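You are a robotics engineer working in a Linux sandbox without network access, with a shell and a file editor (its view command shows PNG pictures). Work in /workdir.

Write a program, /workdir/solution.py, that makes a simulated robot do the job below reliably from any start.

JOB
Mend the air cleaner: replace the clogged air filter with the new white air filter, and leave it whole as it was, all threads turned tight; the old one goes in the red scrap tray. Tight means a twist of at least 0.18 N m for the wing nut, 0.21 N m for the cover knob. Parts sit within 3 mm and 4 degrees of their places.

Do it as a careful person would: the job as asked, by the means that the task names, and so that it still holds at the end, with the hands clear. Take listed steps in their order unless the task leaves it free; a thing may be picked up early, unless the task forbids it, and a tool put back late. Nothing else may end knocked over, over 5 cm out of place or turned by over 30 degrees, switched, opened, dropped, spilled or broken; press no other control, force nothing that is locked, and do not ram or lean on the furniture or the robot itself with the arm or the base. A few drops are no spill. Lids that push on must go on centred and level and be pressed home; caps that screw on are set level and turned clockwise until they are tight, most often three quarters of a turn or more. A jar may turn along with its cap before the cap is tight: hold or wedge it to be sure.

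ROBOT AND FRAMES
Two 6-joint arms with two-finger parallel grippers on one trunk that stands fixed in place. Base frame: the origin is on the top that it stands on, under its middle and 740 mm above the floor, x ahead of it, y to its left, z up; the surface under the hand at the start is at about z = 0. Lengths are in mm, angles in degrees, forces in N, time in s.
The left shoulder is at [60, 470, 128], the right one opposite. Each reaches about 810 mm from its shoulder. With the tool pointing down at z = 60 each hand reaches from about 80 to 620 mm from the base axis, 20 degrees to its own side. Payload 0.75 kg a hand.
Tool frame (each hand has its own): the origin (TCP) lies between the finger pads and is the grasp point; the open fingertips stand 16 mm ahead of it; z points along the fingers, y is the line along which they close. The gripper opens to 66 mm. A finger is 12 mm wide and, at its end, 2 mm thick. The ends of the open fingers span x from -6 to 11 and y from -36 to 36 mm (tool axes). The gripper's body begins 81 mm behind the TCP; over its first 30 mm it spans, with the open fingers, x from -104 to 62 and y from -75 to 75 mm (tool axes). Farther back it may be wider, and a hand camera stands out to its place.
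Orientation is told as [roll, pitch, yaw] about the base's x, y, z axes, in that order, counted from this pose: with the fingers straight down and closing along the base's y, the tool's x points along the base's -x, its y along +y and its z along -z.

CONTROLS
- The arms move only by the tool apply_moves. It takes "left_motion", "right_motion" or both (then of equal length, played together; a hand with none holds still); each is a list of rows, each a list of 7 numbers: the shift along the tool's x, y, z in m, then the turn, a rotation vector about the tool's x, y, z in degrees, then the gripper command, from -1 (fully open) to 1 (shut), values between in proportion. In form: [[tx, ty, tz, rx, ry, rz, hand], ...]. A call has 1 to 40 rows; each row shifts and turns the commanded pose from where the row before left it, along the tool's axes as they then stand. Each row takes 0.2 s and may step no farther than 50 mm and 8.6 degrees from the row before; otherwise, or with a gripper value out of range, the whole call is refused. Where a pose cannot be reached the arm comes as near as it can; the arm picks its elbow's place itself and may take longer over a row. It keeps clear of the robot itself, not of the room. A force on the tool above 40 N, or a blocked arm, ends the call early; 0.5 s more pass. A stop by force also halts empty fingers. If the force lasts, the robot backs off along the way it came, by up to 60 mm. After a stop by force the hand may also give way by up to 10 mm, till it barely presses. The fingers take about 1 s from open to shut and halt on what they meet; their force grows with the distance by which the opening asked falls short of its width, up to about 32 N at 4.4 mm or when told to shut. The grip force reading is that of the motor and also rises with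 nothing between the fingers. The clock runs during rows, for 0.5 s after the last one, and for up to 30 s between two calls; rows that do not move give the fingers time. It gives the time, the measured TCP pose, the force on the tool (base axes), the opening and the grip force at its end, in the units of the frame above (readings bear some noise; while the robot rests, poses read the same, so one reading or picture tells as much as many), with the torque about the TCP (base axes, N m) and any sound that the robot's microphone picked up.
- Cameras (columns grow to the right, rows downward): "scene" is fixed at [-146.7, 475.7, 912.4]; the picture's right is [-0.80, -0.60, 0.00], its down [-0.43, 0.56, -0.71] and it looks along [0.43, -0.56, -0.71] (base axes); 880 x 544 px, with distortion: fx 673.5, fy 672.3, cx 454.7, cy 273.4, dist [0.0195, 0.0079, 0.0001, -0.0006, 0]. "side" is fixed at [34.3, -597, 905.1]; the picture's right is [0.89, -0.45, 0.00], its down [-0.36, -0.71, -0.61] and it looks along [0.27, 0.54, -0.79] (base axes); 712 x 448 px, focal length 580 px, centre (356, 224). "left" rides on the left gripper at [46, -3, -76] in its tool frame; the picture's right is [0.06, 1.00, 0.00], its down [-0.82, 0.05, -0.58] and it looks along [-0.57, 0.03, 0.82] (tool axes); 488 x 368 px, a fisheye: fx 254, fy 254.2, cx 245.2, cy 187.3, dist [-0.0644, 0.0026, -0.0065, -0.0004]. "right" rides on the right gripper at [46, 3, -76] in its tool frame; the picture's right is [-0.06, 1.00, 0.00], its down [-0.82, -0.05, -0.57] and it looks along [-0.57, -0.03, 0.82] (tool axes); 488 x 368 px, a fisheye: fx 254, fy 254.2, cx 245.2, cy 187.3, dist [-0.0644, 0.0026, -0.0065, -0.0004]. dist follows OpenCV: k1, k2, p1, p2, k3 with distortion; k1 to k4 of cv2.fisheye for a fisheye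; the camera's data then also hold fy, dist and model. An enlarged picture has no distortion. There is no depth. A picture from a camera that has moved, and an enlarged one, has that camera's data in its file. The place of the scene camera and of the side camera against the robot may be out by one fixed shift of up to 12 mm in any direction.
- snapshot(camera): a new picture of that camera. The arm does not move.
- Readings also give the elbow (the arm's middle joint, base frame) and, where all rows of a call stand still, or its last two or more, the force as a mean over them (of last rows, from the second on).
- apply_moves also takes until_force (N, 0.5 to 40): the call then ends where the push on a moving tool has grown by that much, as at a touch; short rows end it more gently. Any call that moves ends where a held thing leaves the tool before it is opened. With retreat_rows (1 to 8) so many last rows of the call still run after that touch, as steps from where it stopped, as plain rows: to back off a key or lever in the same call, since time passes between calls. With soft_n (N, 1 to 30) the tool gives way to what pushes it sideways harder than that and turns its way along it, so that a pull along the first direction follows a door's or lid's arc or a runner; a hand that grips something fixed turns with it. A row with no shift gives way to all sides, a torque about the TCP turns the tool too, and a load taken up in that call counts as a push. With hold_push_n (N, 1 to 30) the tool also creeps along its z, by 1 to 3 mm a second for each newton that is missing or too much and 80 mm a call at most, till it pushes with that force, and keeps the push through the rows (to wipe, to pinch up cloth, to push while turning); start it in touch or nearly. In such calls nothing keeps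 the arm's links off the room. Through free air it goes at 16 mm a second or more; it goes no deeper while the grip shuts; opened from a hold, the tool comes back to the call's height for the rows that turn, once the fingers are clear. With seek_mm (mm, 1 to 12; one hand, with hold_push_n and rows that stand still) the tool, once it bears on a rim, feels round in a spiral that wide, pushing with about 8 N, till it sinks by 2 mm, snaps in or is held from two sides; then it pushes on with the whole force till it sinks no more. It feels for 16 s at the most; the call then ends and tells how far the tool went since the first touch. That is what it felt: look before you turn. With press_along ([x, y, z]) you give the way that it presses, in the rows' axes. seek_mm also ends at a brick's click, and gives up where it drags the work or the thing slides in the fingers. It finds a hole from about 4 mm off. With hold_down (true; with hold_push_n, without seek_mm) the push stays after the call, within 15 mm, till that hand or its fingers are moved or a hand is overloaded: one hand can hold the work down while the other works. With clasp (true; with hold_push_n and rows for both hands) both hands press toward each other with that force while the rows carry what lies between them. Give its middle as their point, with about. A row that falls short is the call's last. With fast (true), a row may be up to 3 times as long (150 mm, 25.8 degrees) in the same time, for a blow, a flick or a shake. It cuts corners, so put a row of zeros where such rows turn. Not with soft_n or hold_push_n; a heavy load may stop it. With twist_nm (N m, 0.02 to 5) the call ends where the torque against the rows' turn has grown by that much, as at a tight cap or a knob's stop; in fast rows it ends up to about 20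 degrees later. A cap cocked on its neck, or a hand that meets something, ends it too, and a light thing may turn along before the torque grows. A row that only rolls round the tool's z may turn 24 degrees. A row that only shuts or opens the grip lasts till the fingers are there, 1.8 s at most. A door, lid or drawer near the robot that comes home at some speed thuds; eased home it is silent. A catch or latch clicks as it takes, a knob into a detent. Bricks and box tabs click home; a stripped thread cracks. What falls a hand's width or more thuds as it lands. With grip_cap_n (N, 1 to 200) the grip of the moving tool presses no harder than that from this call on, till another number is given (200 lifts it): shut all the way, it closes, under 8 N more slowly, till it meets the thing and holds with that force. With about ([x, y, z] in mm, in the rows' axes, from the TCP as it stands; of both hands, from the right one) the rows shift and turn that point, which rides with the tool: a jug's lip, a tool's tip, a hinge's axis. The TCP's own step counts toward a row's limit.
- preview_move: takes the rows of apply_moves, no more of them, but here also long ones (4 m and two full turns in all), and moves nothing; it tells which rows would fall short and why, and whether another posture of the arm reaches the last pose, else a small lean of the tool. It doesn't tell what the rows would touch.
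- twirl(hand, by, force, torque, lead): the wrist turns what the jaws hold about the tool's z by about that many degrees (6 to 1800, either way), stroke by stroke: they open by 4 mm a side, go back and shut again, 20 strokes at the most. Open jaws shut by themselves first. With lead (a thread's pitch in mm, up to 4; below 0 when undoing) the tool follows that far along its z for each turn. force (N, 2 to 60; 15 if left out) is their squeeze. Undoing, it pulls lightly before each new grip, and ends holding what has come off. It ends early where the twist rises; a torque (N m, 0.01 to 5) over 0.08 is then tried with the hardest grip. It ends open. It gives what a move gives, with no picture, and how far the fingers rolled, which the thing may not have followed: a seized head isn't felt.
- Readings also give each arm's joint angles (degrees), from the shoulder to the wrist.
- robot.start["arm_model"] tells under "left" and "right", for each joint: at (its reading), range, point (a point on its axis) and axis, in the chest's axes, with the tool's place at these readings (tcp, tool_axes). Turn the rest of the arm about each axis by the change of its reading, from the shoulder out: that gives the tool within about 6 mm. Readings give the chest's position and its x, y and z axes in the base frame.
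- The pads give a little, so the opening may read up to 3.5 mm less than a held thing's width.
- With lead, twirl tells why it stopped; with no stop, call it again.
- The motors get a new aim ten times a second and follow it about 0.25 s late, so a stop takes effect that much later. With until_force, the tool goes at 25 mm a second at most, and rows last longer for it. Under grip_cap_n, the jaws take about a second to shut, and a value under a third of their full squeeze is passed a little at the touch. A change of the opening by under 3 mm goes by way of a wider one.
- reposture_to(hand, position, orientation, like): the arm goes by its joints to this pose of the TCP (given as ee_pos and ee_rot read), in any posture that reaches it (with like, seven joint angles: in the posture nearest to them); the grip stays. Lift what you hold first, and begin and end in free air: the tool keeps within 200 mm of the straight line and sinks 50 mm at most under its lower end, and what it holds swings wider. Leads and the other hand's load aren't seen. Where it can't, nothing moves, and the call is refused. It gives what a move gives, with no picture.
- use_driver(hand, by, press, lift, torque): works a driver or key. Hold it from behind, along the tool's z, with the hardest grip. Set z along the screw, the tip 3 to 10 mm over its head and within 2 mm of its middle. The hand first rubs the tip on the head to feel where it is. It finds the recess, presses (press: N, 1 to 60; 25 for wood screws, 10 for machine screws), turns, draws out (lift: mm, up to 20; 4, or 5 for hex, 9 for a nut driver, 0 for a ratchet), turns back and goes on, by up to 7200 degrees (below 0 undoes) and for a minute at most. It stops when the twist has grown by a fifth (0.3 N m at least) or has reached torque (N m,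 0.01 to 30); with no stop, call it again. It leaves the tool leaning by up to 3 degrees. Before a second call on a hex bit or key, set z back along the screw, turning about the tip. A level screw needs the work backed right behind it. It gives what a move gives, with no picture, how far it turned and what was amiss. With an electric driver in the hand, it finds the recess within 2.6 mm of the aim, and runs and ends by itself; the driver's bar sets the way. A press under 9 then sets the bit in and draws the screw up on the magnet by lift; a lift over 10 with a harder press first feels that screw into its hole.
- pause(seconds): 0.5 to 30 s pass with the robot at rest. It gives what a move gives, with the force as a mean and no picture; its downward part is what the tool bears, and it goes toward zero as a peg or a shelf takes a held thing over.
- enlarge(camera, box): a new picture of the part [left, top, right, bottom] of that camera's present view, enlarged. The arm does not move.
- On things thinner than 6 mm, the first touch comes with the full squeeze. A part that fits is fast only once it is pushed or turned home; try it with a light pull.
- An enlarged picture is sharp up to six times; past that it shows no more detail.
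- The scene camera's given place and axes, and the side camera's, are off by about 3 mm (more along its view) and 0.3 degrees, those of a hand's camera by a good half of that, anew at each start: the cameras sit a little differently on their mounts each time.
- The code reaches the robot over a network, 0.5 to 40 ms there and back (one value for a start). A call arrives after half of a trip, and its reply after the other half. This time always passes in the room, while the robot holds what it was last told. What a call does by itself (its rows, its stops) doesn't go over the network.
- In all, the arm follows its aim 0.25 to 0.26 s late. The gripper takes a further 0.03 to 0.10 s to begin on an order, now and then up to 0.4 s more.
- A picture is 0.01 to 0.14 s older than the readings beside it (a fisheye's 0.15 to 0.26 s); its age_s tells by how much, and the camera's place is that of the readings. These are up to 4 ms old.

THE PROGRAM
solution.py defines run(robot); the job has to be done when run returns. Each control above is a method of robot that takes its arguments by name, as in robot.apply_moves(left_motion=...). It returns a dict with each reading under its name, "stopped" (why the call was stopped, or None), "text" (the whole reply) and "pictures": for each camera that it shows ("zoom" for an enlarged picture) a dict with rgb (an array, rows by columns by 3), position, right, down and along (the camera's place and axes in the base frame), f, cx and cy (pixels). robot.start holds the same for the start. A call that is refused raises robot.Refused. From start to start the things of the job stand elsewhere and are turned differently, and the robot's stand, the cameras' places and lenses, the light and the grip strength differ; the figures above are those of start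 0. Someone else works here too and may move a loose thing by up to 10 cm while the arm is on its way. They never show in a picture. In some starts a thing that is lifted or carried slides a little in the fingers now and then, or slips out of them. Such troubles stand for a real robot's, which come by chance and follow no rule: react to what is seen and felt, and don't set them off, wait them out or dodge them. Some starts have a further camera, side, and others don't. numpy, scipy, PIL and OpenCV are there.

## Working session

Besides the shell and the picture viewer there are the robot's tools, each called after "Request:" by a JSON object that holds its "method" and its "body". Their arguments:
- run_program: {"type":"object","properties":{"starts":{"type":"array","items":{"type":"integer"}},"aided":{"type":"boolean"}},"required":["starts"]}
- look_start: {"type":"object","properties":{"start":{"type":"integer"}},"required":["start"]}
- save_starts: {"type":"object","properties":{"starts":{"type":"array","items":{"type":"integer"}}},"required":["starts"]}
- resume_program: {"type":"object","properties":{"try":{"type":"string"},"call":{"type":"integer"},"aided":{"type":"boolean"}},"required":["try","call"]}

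Start 0 reads:
t: 0.0
left_ee_pos: [300.6, 470.6, 327.8]
left_ee_rot: [0.1, 0.6, 0.0]
left_force: [-0.8, 0.2, -0.3]
left_ft_torque: [-0.01, 0.05, 0.0]
left_gripper_width: 65.9
left_grasp_force: 0.1
left_joint angles: [-0.1, -19.0, 0.0, 90.2, -0.1, 109.4, -0.2]
left_elbow: [19.0, 470.1, 430.8]
right_ee_pos: [328.5, -459.6, 332.1]
right_ee_rot: [-0.1, 0.6, 0.0]
right_force: [-0.2, 0.0, -0.2]
right_ft_torque: [0.0, 0.01, -0.01]
right_gripper_width: 65.9
right_grasp_force: 0.0
right_joint angles: [2.3, -13.6, 0.0, 84.5, -0.1, 109.8, 2.2]
right_elbow: [47.0, -471.0, 434.1]
chest position: [0.1, -0.1, 127.8]
chest axes: [[1.0, 0.0, 0.0], [0.0, 1.0, 0.0], [0.0, 0.0, 1.0]]
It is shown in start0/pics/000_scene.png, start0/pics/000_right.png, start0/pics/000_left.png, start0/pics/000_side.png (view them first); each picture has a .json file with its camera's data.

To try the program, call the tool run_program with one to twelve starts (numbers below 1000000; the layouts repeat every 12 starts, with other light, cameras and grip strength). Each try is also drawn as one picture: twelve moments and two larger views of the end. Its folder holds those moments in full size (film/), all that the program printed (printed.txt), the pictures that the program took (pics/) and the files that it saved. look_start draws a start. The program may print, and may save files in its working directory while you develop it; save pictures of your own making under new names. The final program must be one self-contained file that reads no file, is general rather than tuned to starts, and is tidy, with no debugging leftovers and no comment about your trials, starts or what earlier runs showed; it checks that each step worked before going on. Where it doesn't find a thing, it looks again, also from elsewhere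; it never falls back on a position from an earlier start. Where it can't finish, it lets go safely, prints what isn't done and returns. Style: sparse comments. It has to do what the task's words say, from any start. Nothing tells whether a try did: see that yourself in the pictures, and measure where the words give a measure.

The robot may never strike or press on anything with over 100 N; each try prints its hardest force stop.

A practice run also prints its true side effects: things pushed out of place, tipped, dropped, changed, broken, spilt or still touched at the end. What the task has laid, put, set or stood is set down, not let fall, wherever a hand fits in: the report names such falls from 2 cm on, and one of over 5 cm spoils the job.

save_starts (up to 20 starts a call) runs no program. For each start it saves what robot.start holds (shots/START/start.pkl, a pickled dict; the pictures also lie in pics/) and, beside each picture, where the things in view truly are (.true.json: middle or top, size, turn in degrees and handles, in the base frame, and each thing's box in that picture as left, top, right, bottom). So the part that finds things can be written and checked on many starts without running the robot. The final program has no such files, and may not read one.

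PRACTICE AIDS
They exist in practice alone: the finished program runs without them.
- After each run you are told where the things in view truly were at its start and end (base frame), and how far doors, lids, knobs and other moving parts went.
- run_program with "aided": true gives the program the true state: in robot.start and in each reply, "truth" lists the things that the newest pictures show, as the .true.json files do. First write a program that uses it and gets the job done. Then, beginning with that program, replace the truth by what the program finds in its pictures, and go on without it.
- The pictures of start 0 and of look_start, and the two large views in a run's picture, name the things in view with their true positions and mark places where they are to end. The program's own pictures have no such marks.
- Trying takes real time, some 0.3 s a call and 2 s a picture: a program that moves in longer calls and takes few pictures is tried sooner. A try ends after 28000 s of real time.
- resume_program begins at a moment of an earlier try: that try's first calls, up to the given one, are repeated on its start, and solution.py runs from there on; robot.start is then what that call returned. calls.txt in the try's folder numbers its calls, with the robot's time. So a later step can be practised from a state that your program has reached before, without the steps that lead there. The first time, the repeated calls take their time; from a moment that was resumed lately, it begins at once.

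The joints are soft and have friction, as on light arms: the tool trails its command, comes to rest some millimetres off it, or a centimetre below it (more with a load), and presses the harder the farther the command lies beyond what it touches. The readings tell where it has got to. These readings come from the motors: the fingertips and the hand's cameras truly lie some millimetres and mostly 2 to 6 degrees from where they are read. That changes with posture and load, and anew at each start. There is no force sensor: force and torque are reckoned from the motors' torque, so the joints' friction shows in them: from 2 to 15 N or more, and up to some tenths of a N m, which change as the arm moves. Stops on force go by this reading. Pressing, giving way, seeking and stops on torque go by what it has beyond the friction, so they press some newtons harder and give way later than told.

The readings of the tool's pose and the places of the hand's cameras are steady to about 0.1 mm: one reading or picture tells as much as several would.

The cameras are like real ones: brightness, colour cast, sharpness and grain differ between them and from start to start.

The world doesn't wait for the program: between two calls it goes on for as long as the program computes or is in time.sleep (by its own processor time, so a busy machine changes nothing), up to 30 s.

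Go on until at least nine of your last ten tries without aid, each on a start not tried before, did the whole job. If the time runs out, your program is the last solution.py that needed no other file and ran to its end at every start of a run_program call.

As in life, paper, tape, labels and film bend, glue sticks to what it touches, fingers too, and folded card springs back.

```bash
cd /workdir; ls -laR . | head -50; for f in start0/pics/*.json; do echo $f; cat $f; echo; done; nproc; free -g; python3 -c "import cv2, numpy, scipy; print(cv2.__version__, numpy.__version__, scipy.__version__)"
```

```text
.:
total 16
drwxr-xr-x  4 agent agent 4096 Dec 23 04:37 .
drwxr-xr-x 22 root  root  4096 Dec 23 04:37 ..
drwxr-xr-x  2 agent agent 4096 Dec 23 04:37 pics
drwxr-xr-x  3 agent agent 4096 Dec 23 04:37 start0

./pics:
total 8
drwxr-xr-x 2 agent agent 4096 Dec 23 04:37 .
drwxr-xr-x 4 agent agent 4096 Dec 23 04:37 ..

./start0:
total 12
drwxr-xr-x 3 agent agent 4096 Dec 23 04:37 .
drwxr-xr-x 4 agent agent 4096 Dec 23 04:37 ..
drwxr-xr-x 2 agent agent 4096 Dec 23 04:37 pics

./start0/pics:
total 1500
drwxr-xr-x 2 agent agent   4096 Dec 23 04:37 .
drwxr-xr-x 3 agent agent   4096 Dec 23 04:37 ..
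-rw-r--r-- 1 agent agent    270 Jan  1  1970 000_left.json
-rw-r--r-- 1 agent agent 265721 Jan  1  1970 000_left.png
-rw-r--r-- 1 agent agent    274 Jan  1  1970 000_right.json
-rw-r--r-- 1 agent agent 264689 Jan  1  1970 000_right.png
-rw-r--r-- 1 agent agent    275 Jan  1  1970 000_scene.json
-rw-r--r-- 1 agent agent 604435 Jan  1  1970 000_scene.png
-rw-r--r-- 1 agent agent    193 Jan  1  1970 000_side.json
-rw-r--r-- 1 agent agent 371930 Jan  1  1970 000_side.png
start0/pics/000_left.json
{"position": [255.7, 468.2, 404.7], "right": [-0.059, 0.9983, 0.0011], "down": [0.823, 0.0481, 0.566], "along": [0.5649, 0.0343, -0.8244], "f": 254.0, "cx": 245.2, "cy": 187.3, "fy": 254.2, "dist": [-0.0644, 0.0026, -0.0065, -0.0004], "model": "fisheye", "age_s": 0.204}
start0/pics/000_right.json
{"position": [283.3, -456.5, 408.5], "right": [0.06, 0.9982, -0.0034], "down": [0.8231, -0.0476, 0.5659], "along": [0.5647, -0.0368, -0.8245], "f": 254.0, "cx": 245.2, "cy": 187.3, "fy": 254.2, "dist": [-0.0644, 0.0026, -0.0065, -0.0004], "model": "fisheye", "age_s": 0.167}
start0/pics/000_scene.json
{"position": [-146.7, 475.7, 912.4], "right": [-0.7964, -0.6048, 0.0], "down": [-0.4275, 0.5629, -0.7074], "along": [0.4279, -0.5634, -0.7068], "f": 673.5, "cx": 454.7, "cy": 273.4, "fy": 672.3, "dist": [0.0195, 0.0079, 0.0001, -0.0006, 0], "model": "radial", "age_s": 0.136}
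start0/pics/000_side.json
{"position": [34.3, -597.0, 905.1], "right": [0.8927, -0.4507, 0.0], "down": [-0.3579, -0.7088, -0.6079], "along": [0.274, 0.5426, -0.794], "f": 580.4, "cx": 356.0, "cy": 224.0, "age_s": 0.133}
2
               total        used        free      shared  buff/cache   available
Mem:               3           0           3           0           0           3
Swap:              0           0           0
4.12.0 2.3.5 1.16.1
```

View /workdir/start0/pics/000_scene.png

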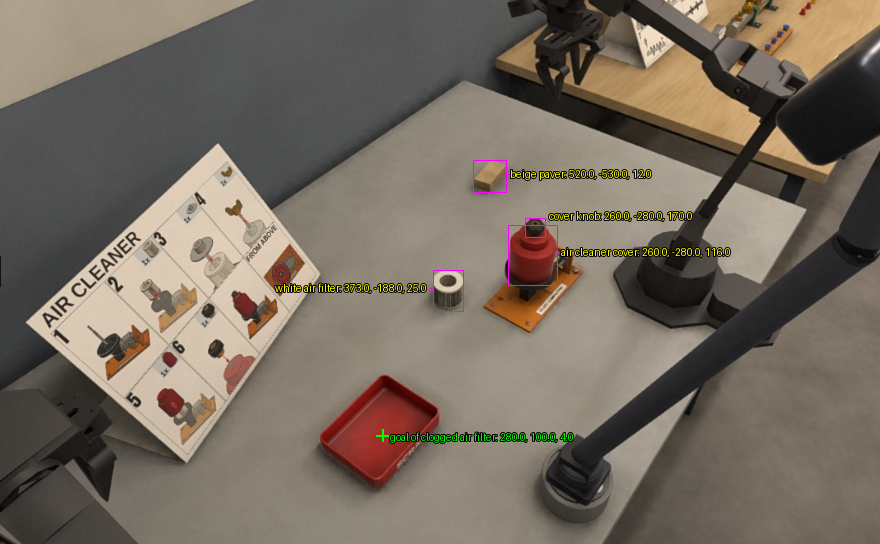

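View /workdir/start0/pics/000_side.png

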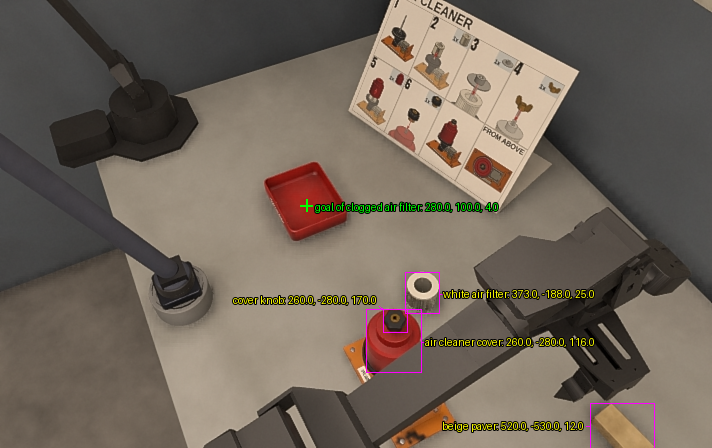

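View /workdir/start0/pics/000_left.png

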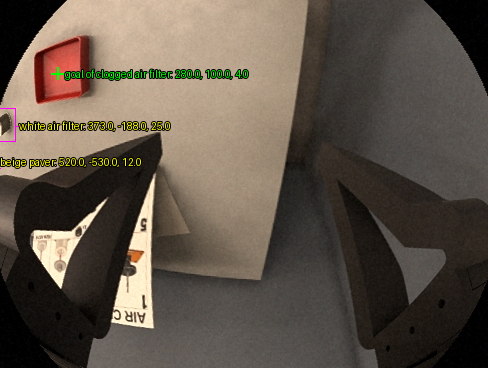

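View /workdir/start0/pics/000_right.png

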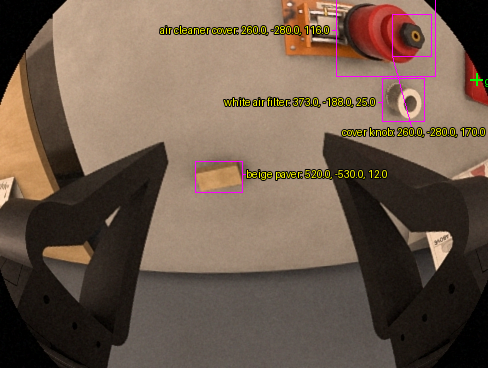

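Request:
{"method": "save_starts", "body": {"starts": [0,1,2,3,4,5,6,7,8,9,10,11,12,13,14,15,16,17,18,19]}}

```text
shots/0: start.pkl, pics/000_scene.true.json, pics/000_right.true.json, pics/000_left.true.json, pics/000_side.true.json
shots/1: start.pkl, pics/000_scene.true.json, pics/000_right.true.json, pics/000_left.true.json, pics/000_side.true.json
shots/2: start.pkl, pics/000_scene.true.json, pics/000_right.true.json, pics/000_left.true.json, pics/000_side.true.json
shots/3: start.pkl, pics/000_scene.true.json, pics/000_right.true.json, pics/000_left.true.json, pics/000_side.true.json
shots/4: start.pkl, pics/000_scene.true.json, pics/000_right.true.json, pics/000_left.true.json, pics/000_side.true.json
shots/5: start.pkl, pics/000_scene.true.json, pics/000_right.true.json, pics/000_left.true.json, pics/000_side.true.json
shots/6: start.pkl, pics/000_scene.true.json, pics/000_right.true.json, pics/000_left.true.json, pics/000_side.true.json
shots/7: start.pkl, pics/000_scene.true.json, pics/000_right.true.json, pics/000_left.true.json, pics/000_side.true.json
shots/8: start.pkl, pics/000_scene.true.json, pics/000_right.true.json, pics/000_left.true.json, pics/000_side.true.json
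shots/9: start.pkl, pics/000_scene.true.json, pics/000_right.true.json, pics/000_left.true.json, pics/000_side.true.json
shots/10: start.pkl, pics/000_scene.true.json, pics/000_right.true.json, pics/000_left.true.json, pics/000_side.true.json
shots/11: start.pkl, pics/000_scene.true.json, pics/000_right.true.json, pics/000_left.true.json, pics/000_side.true.json
shots/12: start.pkl, pics/000_scene.true.json, pics/000_right.true.json, pics/000_left.true.json, pics/000_side.true.json
shots/13: start.pkl, pics/000_scene.true.json, pics/000_right.true.json, pics/000_left.true.json, pics/000_side.true.json
shots/14: start.pkl, pics/000_scene.true.json, pics/000_right.true.json, pics/000_left.true.json, pics/000_side.true.json
shots/15: start.pkl, pics/000_scene.true.json, pics/000_right.true.json, pics/000_left.true.json, pics/000_side.true.json
shots/16: start.pkl, pics/000_scene.true.json, pics/000_right.true.json, pics/000_left.true.json, pics/000_side.true.json
shots/17: start.pkl, pics/000_scene.true.json, pics/000_right.true.json, pics/000_left.true.json, pics/000_side.true.json
shots/18: start.pkl, pics/000_scene.true.json, pics/000_right.true.json, pics/000_left.true.json, pics/000_side.true.json
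shots/19: start.pkl, pics/000_scene.true.json, pics/000_right.true.json, pics/000_left.true.json, pics/000_side.true.json
```

```bash
cd /workdir; ls shots/0/pics shots/1/pics; cat shots/0/pics/000_scene.true.json; echo; python3 -c "
import pickle
s=pickle.load(open('shots/0/start.pkl','rb'))
for k,v in s.items():
    if k=='pictures':
        for c,p in v.items(): print(c,{a:(b if a!='rgb' else b.shape) for a,b in p.items()})
    else: print(k,':',v)
"
```

```text
shots/0/pics:
000_left.json
000_left.png
000_left.true.json
000_right.json
000_right.png
000_right.true.json
000_scene.json
000_scene.png
000_scene.true.json
000_side.json
000_side.png
000_side.true.json

shots/1/pics:
000_left.json
000_left.png
000_left.true.json
000_right.json
000_right.png
000_right.true.json
000_scene.json
000_scene.png
000_scene.true.json
000_side.json
000_side.png
000_side.true.json
{"time_s": 0.0, "things": [{"name": "white air filter", "centre": [373.0, -188.0, 25.0], "size": [54.0, 54.0, 50.0], "yaw": 41.0, "tilt": 0, "foot_top_z": [0.0, 50.0], "box": [433, 270, 463, 311]}, {"name": "air cleaner cover", "centre": [260.0, -280.0, 116.0], "size": [79.0, 79.0, 88.0], "yaw": -90.0, "tilt": 0, "foot_top_z": [72.0, 160.0], "box": [508, 225, 557, 285]}, {"name": "cover knob", "centre": [260.0, -280.0, 170.0], "size": [32.0, 28.0, 21.0], "yaw": -90.0, "tilt": 0, "foot_top_z": [160.0, 181.0], "box": [525, 218, 545, 237]}, {"name": "red scrap tray", "top": [280.0, 100.0, 4.0], "size": [140.0, 110.0], "yaw": -90.0}, {"name": "beige paver", "centre": [520.0, -530.0, 12.0], "size": [82.0, 40.0, 24.0], "yaw": -82.0, "tilt": 0, "foot_top_z": [0.0, 24.0], "box": [473, 160, 506, 192]}]}
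stopped : None
text : t: 0.0
left_ee_pos: [300.6, 470.6, 327.8]
left_ee_rot: [0.1, 0.6, 0.0]
left_force: [-0.8, 0.2, -0.3]
left_ft_torque: [-0.01, 0.05, 0.0]
left_gripper_width: 65.9
left_grasp_force: 0.1
left_joint angles: [-0.1, -19.0, 0.0, 90.2, -0.1, 109.4, -0.2]
left_elbow: [19.0, 470.1, 430.8]
right_ee_pos: [328.5, -459.6, 332.1]
right_ee_rot: [-0.1, 0.6, 0.0]
right_force: [-0.2, 0.0, -0.2]
right_ft_torque: [0.0, 0.01, -0.01]
right_gripper_width: 65.9
right_grasp_force: 0.0
right_joint angles: [2.3, -13.6, 0.0, 84.5, -0.1, 109.8, 2.2]
right_elbow: [47.0, -471.0, 434.1]
chest position: [0.1, -0.1, 127.8]
chest axes: [[1.0, 0.0, 0.0], [0.0, 1.0, 0.0], [0.0, 0.0, 1.0]]
t : 0.0
left_ee_pos : [300.6, 470.6, 327.8]
left_ee_rot : [0.1, 0.6, 0.0]
left_force : [-0.8, 0.2, -0.3]
left_ft_torque : [-0.01, 0.05, 0.0]
left_gripper_width : 65.9
left_grasp_force : 0.1
left_joint angles : [-0.1, -19.0, 0.0, 90.2, -0.1, 109.4, -0.2]
left_elbow : [19.0, 470.1, 430.8]
right_ee_pos : [328.5, -459.6, 332.1]
right_ee_rot : [-0.1, 0.6, 0.0]
right_force : [-0.2, 0.0, -0.2]
right_ft_torque : [0.0, 0.01, -0.01]
right_gripper_width : 65.9
right_grasp_force : 0.0
right_joint angles : [2.3, -13.6, 0.0, 84.5, -0.1, 109.8, 2.2]
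right_elbow : [47.0, -471.0, 434.1]
chest position : [0.1, -0.1, 127.8]
chest axes : [[1.0, 0.0, 0.0], [0.0, 1.0, 0.0], [0.0, 0.0, 1.0]]
scene {'position': array([-146.7,  475.7,  912.4]), 'right': array([-0.7964, -0.6048,  0.    ]), 'down': array([-0.4275,  0.5629, -0.7074]), 'along': array([ 0.4279, -0.5634, -0.7068]), 'f': 673.5, 'cx': 454.7, 'cy': 273.4, 'fy': 672.3, 'dist': array([ 0.0195,  0.0079,  0.0001, -0.0006,  0.    ]), 'model': 'radial', 'age_s': 0.136, 'rgb': (544, 880, 3)}
right {'position': array([ 283.3, -456.5,  408.5]), 'right': array([ 0.06  ,  0.9982, -0.0034]), 'down': array([ 0.8231, -0.0476,  0.5659]), 'along': array([ 0.5647, -0.0368, -0.8245]), 'f': 254.0, 'cx': 245.2, 'cy': 187.3, 'fy': 254.2, 'dist': array([-0.0644,  0.0026, -0.0065, -0.0004]), 'model': 'fisheye', 'age_s': 0.167, 'rgb': (368, 488, 3)}
left {'position': array([255.7, 468.2, 404.7]), 'right': array([-0.059 ,  0.9983,  0.0011]), 'down': array([0.823 , 0.0481, 0.566 ]), 'along': array([ 0.5649,  0.0343, -0.8244]), 'f': 254.0, 'cx': 245.2, 'cy': 187.3, 'fy': 254.2, 'dist': array([-0.0644,  0.0026, -0.0065, -0.0004]), 'model': 'fisheye', 'age_s': 0.204, 'rgb': (368, 488, 3)}
side {'position': array([  34.3, -597. ,  905.1]), 'right': array([ 0.8927, -0.4507,  0.    ]), 'down': array([-0.3579, -0.7088, -0.6079]), 'along': array([ 0.274 ,  0.5426, -0.794 ]), 'f': 580.4, 'cx': 356.0, 'cy': 224.0, 'age_s': 0.133, 'rgb': (448, 712, 3)}
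arm_model : {'left': {'at': [-0.1, -18.97, 0.0, 90.22, -0.06, 109.39, -0.21], 'range': [[-175.0, 175.0], [-104.0, 70.0], [0.0, 0.0], [2.0, 178.0], [-175.0, 175.0], [-105.0, 126.0], [-175.0, 175.0]], 'point': [[60.0, 470.0, -48.0], [60.0, 470.0, 0.0], [60.0, 470.0, 0.0], [18.8, 469.9, 303.1], [208.2, 470.3, 367.4], [302.9, 470.4, 399.5], [301.7, 470.5, 294.8]], 'axis': [[0.0, 0.0, -1.0], [-0.0018, 1.0, 0.0], [0.0, 0.0, 0.0], [-0.0018, 1.0, 0.0], [-0.9469, -0.0017, -0.3215], [-0.0021, 1.0, 0.001], [0.0111, -0.001, 0.9999]], 'slides': [False, False, False, False, False, False, False], 'tcp': [300.7, 470.6, 199.8], 'tool_axes': [[-0.9999, 0.0007, 0.0103], [0.0007, 1.0, 0.001], [-0.0103, 0.001, -0.9999]]}, 'right': {'at': [2.3, -13.6, 0.0, 84.48, -0.12, 109.78, 2.22], 'range': [[-175.0, 175.0], [-104.0, 70.0], [0.0, 0.0], [2.0, 178.0], [-175.0, 175.0], [-105.0, 126.0], [-175.0, 175.0]], 'point': [[60.0, -470.0, -48.0], [60.0, -470.0, 0.0], [60.0, -470.0, 0.0], [47.4, -470.5, 305.6], [236.2, -462.9, 371.1], [330.6, -459.1, 403.9], [329.4, -459.4, 299.1]], 'axis': [[0.0, 0.0, 1.0], [-0.0401, 0.9992, 0.0], [0.0, 0.0, 0.0], [-0.0401, 0.9992, 0.0], [0.9441, 0.0379, 0.3275], [-0.0394, 0.9992, -0.0019], [-0.0115, -0.0024, -0.9999]], 'slides': [False, False, False, False, False, False, False], 'tcp': [328.4, -459.6, 204.1], 'tool_axes': [[-0.9999, 0.0001, 0.0107], [0.0001, 1.0, -0.0024], [-0.0107, -0.0024, -0.9999]]}}
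```

```bash
cd /workdir; python3 -c "
import pickle,json
from PIL import Image
ims=[]
for i in range(20):
    s=pickle.load(open(f'shots/{i}/start.pkl','rb'))
    print(i,list(s['pictures']),s['pictures']['scene']['position'],s['pictures']['scene']['rgb'].shape, s['left_ee_pos'],s['right_ee_pos'])
    t=json.load(open(f'shots/{i}/pics/000_scene.true.json'))
    ims.append(Image.fromarray(s['pictures']['scene']['rgb']))
for k in range(2):
    W=Image.new('RGB',(880*2,544*3))
    for j in range(6):
        W.paste(ims[k*6+j],((j%2)*880,(j//2)*544))
    W.save(f'pics/m{k}.png')
"
```

```text
0 ['scene', 'right', 'left', 'side'] [-146.7  475.7  912.4] (544, 880, 3) [300.6, 470.6, 327.8] [328.5, -459.6, 332.1]
1 ['scene', 'right', 'left', 'side'] [-479.3 -542.7  827.5] (544, 880, 3) [264.9, 116.3, 330.5] [300.6, -470.4, 325.2]
2 ['scene', 'right', 'left', 'side'] [-222.1 -597.3  884.6] (544, 880, 3) [300.2, 469.9, 326.9] [323.6, -368.3, 332.0]
3 ['scene', 'right', 'left', 'side'] [ -63.1 -741.4  857.8] (544, 880, 3) [292.3, 199.6, 330.8] [300.7, -470.1, 325.2]
4 ['scene', 'right', 'left', 'side'] [-25.  609.7 903.1] (544, 880, 3) [301.0, 470.4, 328.5] [319.3, -332.0, 331.7]
5 ['scene', 'right', 'left', 'side'] [-198.6 -594.3  929.4] (544, 880, 3) [300.4, 469.5, 327.3] [336.4, -404.4, 332.2]
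6 ['scene', 'right', 'left', 'side'] [-100.3 -668.8  892.1] (544, 880, 3) [313.8, 275.8, 331.6] [300.7, -469.8, 325.1]
7 ['scene', 'right', 'left', 'side'] [-379.  -594.9  777.4] (544, 880, 3) [304.5, 287.1, 331.0] [300.1, -470.3, 324.8]
8 ['scene', 'right', 'left', 'side'] [-472.8 -498.3  685.5] (544, 880, 3) [300.7, 470.5, 327.4] [282.5, -308.6, 331.7]
9 ['scene', 'right', 'left', 'side'] [-211.6 -498.2  915.8] (544, 880, 3) [300.6, 470.2, 327.7] [312.9, -357.5, 331.8]
10 ['scene', 'right', 'left', 'side'] [174.5 903.  832.9] (544, 880, 3) [311.8, 279.3, 331.1] [300.6, -470.1, 325.1]
11 ['scene', 'right', 'left', 'side'] [-198.9 -433.4  756.7] (544, 880, 3) [265.9, 112.2, 330.4] [257.7, -130.1, 330.4]
12 ['scene', 'right', 'left', 'side'] [-272.4  359.4  930.4] (544, 880, 3) [300.7, 470.7, 327.5] [345.8, -406.9, 331.9]
13 ['scene', 'right', 'left', 'side'] [-489.9 -589.5  767.9] (544, 880, 3) [258.9, 128.8, 331.0] [300.7, -470.5, 325.6]
14 ['scene', 'right', 'left', 'side'] [ -37.4 -625.5  822.1] (544, 880, 3) [300.2, 469.7, 326.6] [280.9, -309.4, 331.6]
15 ['scene', 'right', 'left', 'side'] [-126.9 -495.5 1060.5] (544, 880, 3) [273.1, 225.5, 331.4] [301.0, -470.1, 325.3]
16 ['scene', 'right', 'left', 'side'] [-96.3 480.1 961.5] (544, 880, 3) [300.8, 470.6, 328.7] [303.7, -356.4, 332.5]
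17 ['scene', 'right', 'left', 'side'] [-380.9 -916.3 1576.1] (544, 880, 3) [300.6, 469.7, 327.1] [297.0, -390.3, 331.8]
18 ['scene', 'right', 'left', 'side'] [ -51.5 -526.8 1038. ] (544, 880, 3) [324.1, 302.4, 331.7] [300.6, -469.8, 325.0]
19 ['scene', 'right', 'left', 'side'] [-128.   871.3 1320.6] (544, 880, 3) [270.4, 228.6, 331.1] [300.5, -470.3, 324.8]
```

View /workdir/pics/m0.png

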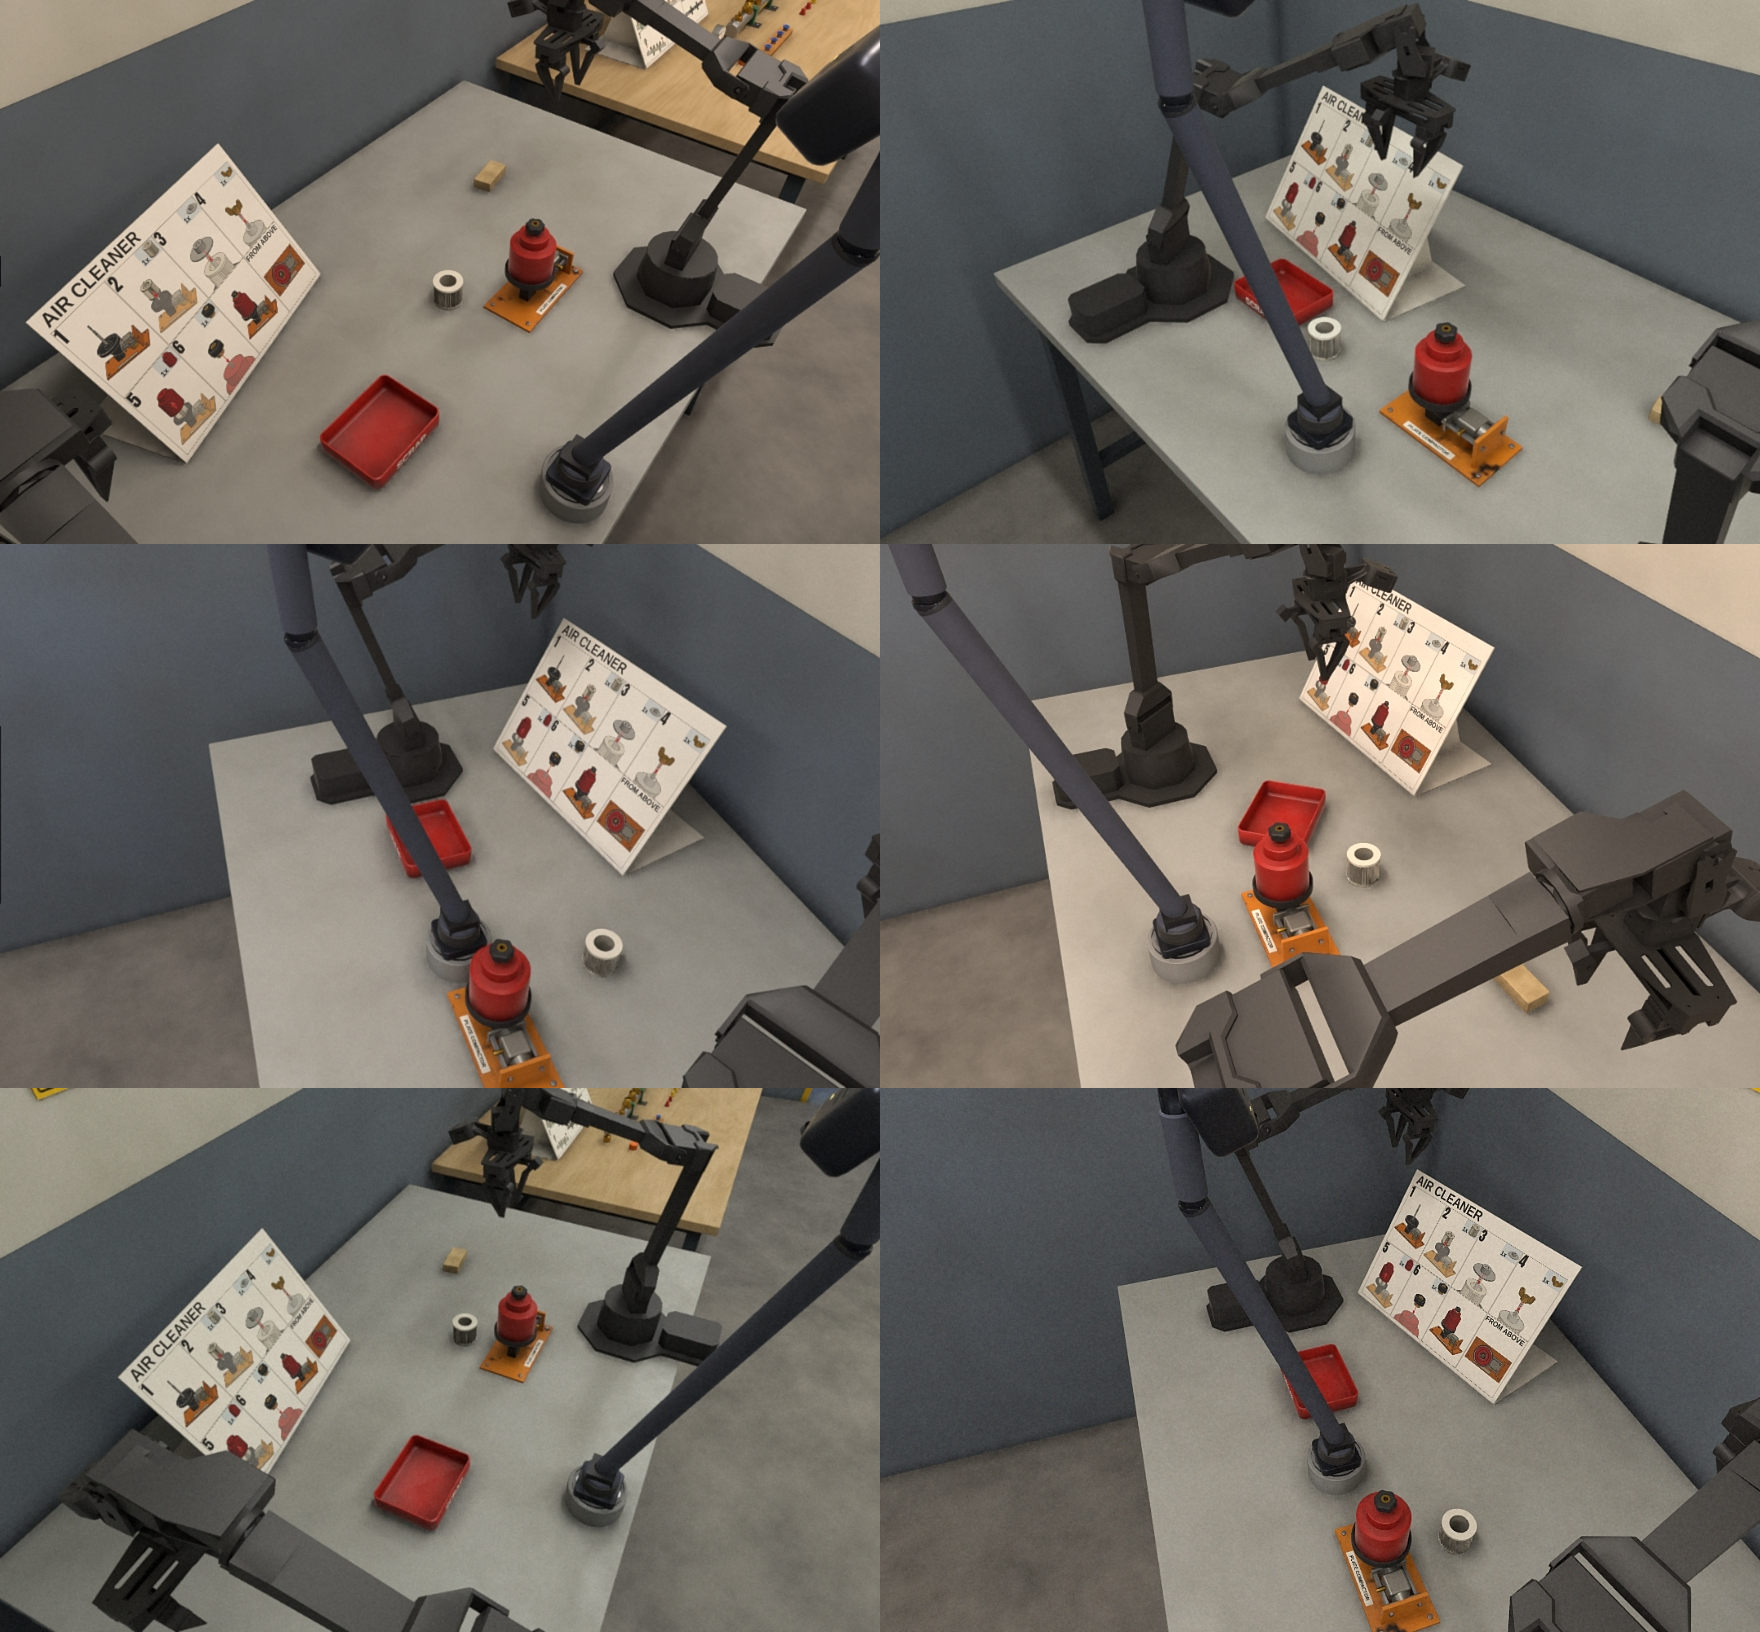

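View /workdir/pics/m1.png

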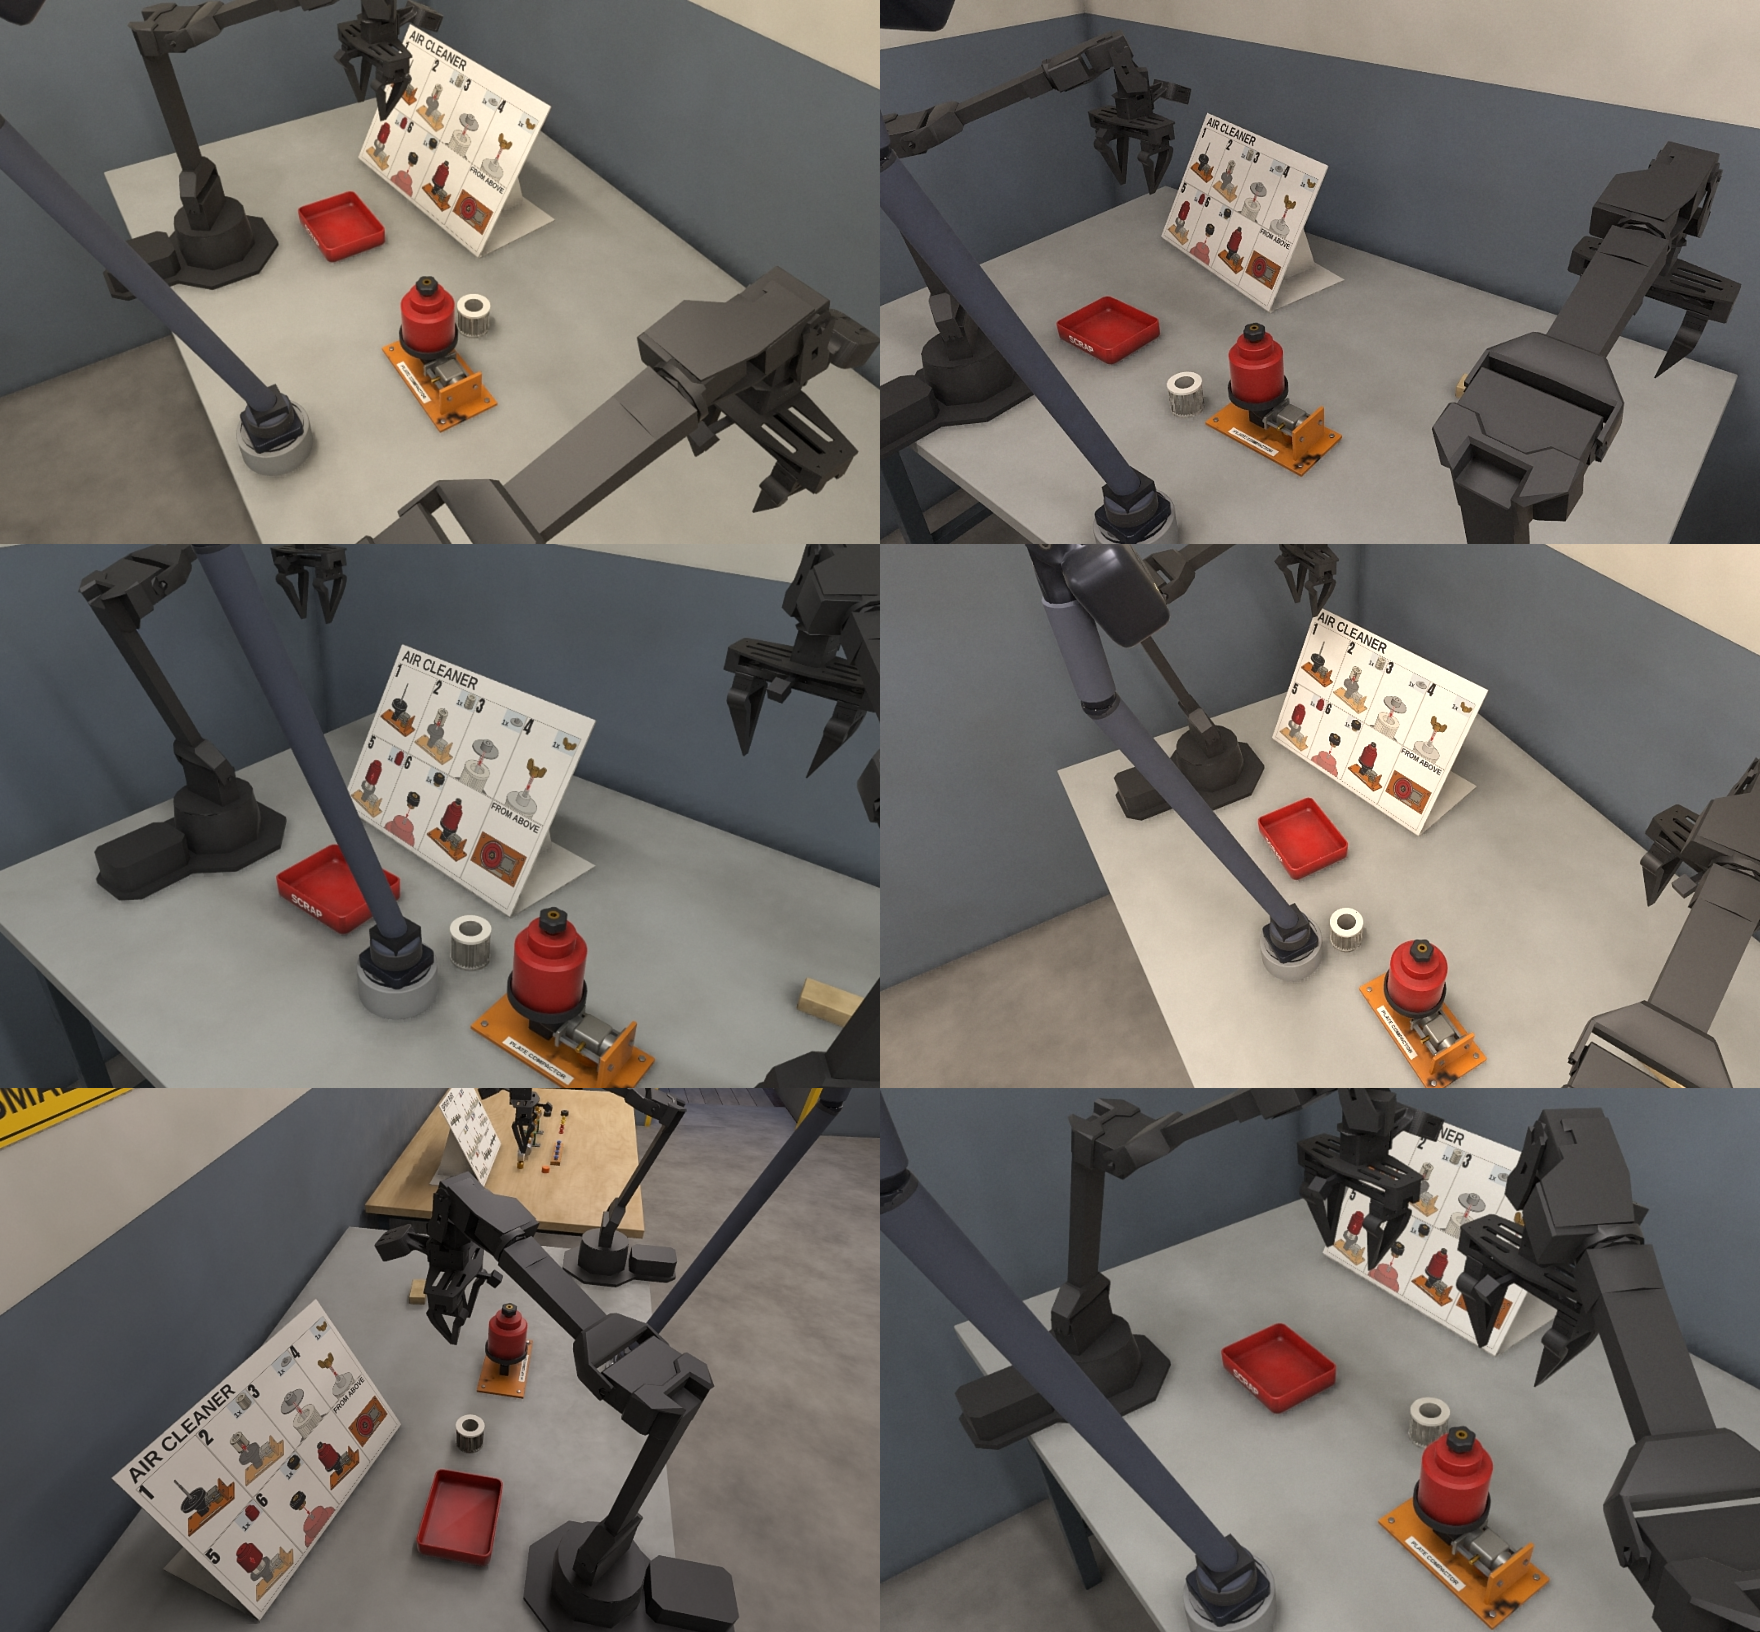

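```bash
cd /workdir; python3 -c "
import pickle,json,glob
for i in range(20):
    d={}
    for f in glob.glob(f'shots/{i}/pics/*.true.json'):
        for t in json.load(open(f))['things']: d[t['name']]=t
    print(i,'; '.join(f\"{n[:16]} {[int(x) for x in t.get('centre',t.get('top'))]} y{int(t['yaw'])}\"+(f' {[int(x) for x in t[\"size\"]]}' if i<12 else '') for n,t in sorted(d.items()) if 'knob' not in n))
"
```

```text
0 air cleaner cove [260, -280, 116] y-90 [79, 79, 88]; beige paver [520, -530, 12] y-82 [82, 40, 24]; red scrap tray [280, 100, 4] y-90 [140, 110]; white air filter [373, -188, 25] y41 [54, 54, 50]
1 air cleaner cove [160, -80, 116] y-90 [79, 79, 88]; beige paver [420, -330, 12] y-82 [82, 40, 24]; leaflet [396, 327, 133] y-99 [420, 193, 265]; red scrap tray [180, 300, 18] y-90 [150, 120, 35]; white air filter [145, 151, 25] y64 [54, 54, 50]
2 air cleaner cove [10, -130, 116] y-90 [79, 79, 88]; beige paver [270, -380, 12] y-82 [82, 40, 24]; leaflet [380, 286, 133] y-80 [420, 193, 265]; red scrap tray [30, 250, 4] y-90 [140, 110]; white air filter [200, -84, 25] y0 [54, 54, 50]
3 air cleaner cove [160, 20, 116] y-90 [79, 79, 88]; beige paver [420, -230, 12] y-82 [82, 40, 24]; leaflet [537, 439, 133] y-79 [420, 193, 265]; red scrap tray [231, 233, 18] y-127 [150, 120, 35]; white air filter [309, 57, 25] y31 [54, 54, 50]
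4 air cleaner cove [260, -280, 116] y-90 [79, 79, 88]; beige paver [520, -530, 12] y-82 [82, 40, 24]; red scrap tray [280, 100, 4] y-90 [140, 110]; white air filter [378, -284, 25] y-173 [54, 54, 50]
5 air cleaner cove [10, -180, 116] y-90 [79, 79, 88]; beige paver [270, -430, 12] y-82 [82, 40, 24]; leaflet [361, 276, 133] y-71 [420, 193, 265]; red scrap tray [30, 200, 4] y-90 [140, 110]; white air filter [140, -186, 25] y-53 [54, 54, 50]
6 air cleaner cove [260, 20, 116] y-90 [79, 79, 88]; leaflet [535, 420, 133] y-84 [420, 193, 265]; red scrap tray [280, 400, 18] y-90 [150, 120, 35]; white air filter [365, 59, 25] y-73 [54, 54, 50]
7 air cleaner cove [260, 20, 116] y-90 [79, 79, 88]; beige paver [520, -230, 12] y-82 [82, 40, 24]; leaflet [652, 398, 133] y-104 [420, 193, 265]; red scrap tray [280, 400, 18] y-90 [150, 120, 35]; white air filter [224, 143, 25] y-121 [54, 54, 50]
8 air cleaner cove [60, -180, 116] y-90 [79, 79, 88]; beige paver [320, -430, 12] y-82 [82, 40, 24]; leaflet [325, 172, 133] y-97 [420, 193, 265]; red scrap tray [80, 200, 4] y-90 [140, 110]; white air filter [106, -30, 25] y-89 [54, 54, 50]
9 air cleaner cove [110, -180, 116] y-90 [79, 79, 88]; beige paver [370, -430, 12] y-82 [82, 40, 24]; leaflet [367, 328, 133] y-75 [420, 193, 265]; red scrap tray [130, 200, 4] y-90 [140, 110]; white air filter [92, -21, 25] y-82 [54, 54, 50]
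10 air cleaner cove [260, 20, 116] y-90 [79, 79, 88]; beige paver [520, -230, 12] y-82 [82, 40, 24]; leaflet [582, 396, 133] y-103 [420, 193, 265]; red scrap tray [280, 400, 18] y-90 [150, 120, 35]; white air filter [298, 228, 25] y-70 [54, 54, 50]
11 air cleaner cove [260, -80, 116] y-90 [79, 79, 88]; red scrap tray [280, 300, 18] y-90 [150, 120, 35]; white air filter [367, 60, 25] y100 [54, 54, 50]
12 air cleaner cove [260, -280, 116] y-90; beige paver [520, -530, 12] y-82; red scrap tray [280, 100, 4] y-90; white air filter [373, -188, 25] y41
13 air cleaner cove [160, -80, 116] y-90; beige paver [420, -330, 12] y-82; leaflet [396, 327, 133] y-99; red scrap tray [180, 300, 18] y-90; white air filter [145, 151, 25] y64
14 air cleaner cove [10, -130, 116] y-90; beige paver [270, -380, 12] y-82; leaflet [380, 286, 133] y-80; red scrap tray [30, 250, 4] y-90; white air filter [200, -84, 25] y0
15 air cleaner cove [160, 20, 116] y-90; beige paver [420, -230, 12] y-82; leaflet [537, 439, 133] y-79; red scrap tray [231, 233, 18] y-127; white air filter [309, 57, 25] y31
16 air cleaner cove [260, -280, 116] y-90; beige paver [520, -530, 12] y-82; red scrap tray [280, 100, 4] y-90; white air filter [378, -284, 25] y-173
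17 air cleaner cove [10, -180, 116] y-90; beige paver [270, -430, 12] y-82; leaflet [361, 276, 133] y-71; red scrap tray [30, 200, 4] y-90; white air filter [140, -186, 25] y-53
18 air cleaner cove [260, 20, 116] y-90; leaflet [535, 420, 133] y-84; red scrap tray [280, 400, 18] y-90; white air filter [365, 59, 25] y-73
19 air cleaner cove [260, 20, 116] y-90; beige paver [520, -230, 12] y-82; red scrap tray [280, 400, 18] y-90; white air filter [224, 143, 25] y-121
```

```bash
cd /workdir; cat > solution.py <<'E'
import os, sys
def run(robot):
    print(os.getcwd(), sys.path, dir(robot))
    print(robot.start.get('truth'))
    for b in ([470,90,730,340],[490,100,620,200],[590,130,730,260],[470,180,600,300],[560,220,700,340],[500,340,660,500]):
        pass
    for b in ([350,90,610,380],[370,130,480,240],[440,150,600,290],[350,210,470,320],[420,250,560,380],[590,350,790,544],[630,355,715,420],[550,360,630,435]):
        r=robot.enlarge(camera='scene',box=b)
        print({k:(v if k!='rgb' else v.shape) for k,v in r['pictures']['zoom'].items()})
    print(r['text'])
E
```

```text
(no output)
```

Request:
{"method": "run_program", "body": {"starts": [8], "aided": true}}

```text
start 8: the program ran to its end; ended at 0 s after 8 calls; force stops 0; side effects: none; picture: runs/002_start8/film.png
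truly, at the start (base frame, mm): white air filter middle [106.0, -30.0, 25.0], turned -89.0 degrees; air cleaner cover middle [60.0, -180.0, 116.0], turned -90.0 degrees; cover knob middle [60.0, -180.0, 170.0], turned -90.0 degrees; red scrap tray top [80.0, 200.0, 4.0], turned -90.0 degrees; beige paver middle [320.0, -430.0, 12.0], turned -82.0 degrees; leaflet middle [325.0, 172.0, 133.0], turned -97.0 degrees
truly, at the end (base frame, mm): white air filter middle [106.0, -30.0, 25.0], turned -89.0 degrees; air cleaner cover middle [60.0, -180.0, 116.0], turned -90.0 degrees; cover knob middle [60.0, -180.0, 170.0], turned -90.0 degrees; red scrap tray top [80.0, 200.0, 4.0], turned -90.0 degrees; beige paver middle [320.0, -430.0, 12.0], turned -82.0 degrees; leaflet middle [325.0, 172.0, 133.0], turned -97.0 degrees
p_z': [160.0, 181.0]}, {'name': 'red scrap tray', 'top': [80.0, 200.0, 4.0], 'size': [140.0, 110.0], 'yaw': -90.0}, {'name': 'beige paver', 'centre': [320.0, -430.0, 12.0], 'size': [82.0, 40.0, 24.0], 'yaw': -82.0, 'tilt': 0, 'foot_top_z': [0.0, 24.0]}, {'name': 'leaflet', 'centre': [325.0, 172.0, 133.0], 'size': [420.0, 193.0, 265.0], 'yaw': -97.0, 'tilt': 0, 'foot_top_z': [0.0, 265.0]}]
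{'position': array([-472.8, -498.3,  685.5]), 'right': array([ 0.6493, -0.7605,  0.    ]), 'down': array([-0.4015, -0.3428, -0.8493]), 'along': array([ 0.6459,  0.5514, -0.528 ]), 'f': 1379.6, 'cx': 392.6, 'cy': 342.6, 'age_s': 0.035, 'rgb': (542, 880, 3)}
{'position': array([-472.8, -498.3,  685.5]), 'right': array([ 0.6493, -0.7605,  0.    ]), 'down': array([-0.4015, -0.3428, -0.8493]), 'along': array([ 0.6459,  0.5514, -0.528 ]), 'f': 3638.7, 'cx': 585.9, 'cy': 706.8, 'age_s': 0.065, 'rgb': (542, 880, 3)}
{'position': array([-472.8, -498.3,  685.5]), 'right': array([ 0.6493, -0.7605,  0.    ]), 'down': array([-0.4015, -0.3428, -0.8493]), 'along': array([ 0.6459,  0.5514, -0.528 ]), 'f': 2857.1, 'cx': 187.5, 'cy': 477.7, 'age_s': 0.085, 'rgb': (542, 880, 3)}
{'position': array([-472.8, -498.3,  685.5]), 'right': array([ 0.6493, -0.7605,  0.    ]), 'down': array([-0.4015, -0.3428, -0.8493]), 'along': array([ 0.6459,  0.5514, -0.528 ]), 'f': 3636.0, 'cx': 659.7, 'cy': 312.4, 'age_s': 0.038, 'rgb': (542, 880, 3)}
{'position': array([-472.8, -498.3,  685.5]), 'right': array([ 0.6493, -0.7605,  0.    ]), 'down': array([-0.4015, -0.3428, -0.8493]), 'along': array([ 0.6459,  0.5514, -0.528 ]), 'f': 3075.5, 'cx': 293.0, 'cy': 97.5, 'age_s': 0.068, 'rgb': (542, 880, 3)}
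{'position': array([-472.8, -498.3,  685.5]), 'right': array([ 0.6493, -0.7605,  0.    ]), 'down': array([-0.4015, -0.3428, -0.8493]), 'along': array([ 0.6459,  0.5514, -0.528 ]), 'f': 2066.5, 'cx': -215.9, 'cy': -213.8, 'age_s': 0.088, 'rgb': (542, 880, 3)}
{'position': array([-472.8, -498.3,  685.5]), 'right': array([ 0.6493, -0.7605,  0.    ]), 'down': array([-0.4015, -0.3428, -0.8493]), 'along': array([ 0.6459,  0.5514, -0.528 ]), 'f': 6155.0, 'cx': -1371.2, 'cy': -679.2, 'age_s': 0.051, 'rgb': (542, 880, 3)}
{'position': array([-472.8, -498.3,  685.5]), 'right': array([ 0.6493, -0.7605,  0.    ]), 'down': array([-0.4015, -0.3428, -0.8493]), 'along': array([ 0.6459,  0.5514, -0.528 ]), 'f': 5332.5, 'cx': -535.8, 'cy': -625.3, 'age_s': 0.071, 'rgb': (542, 880, 3)}
7.22 times; it has an f, cx and cy of its own
```

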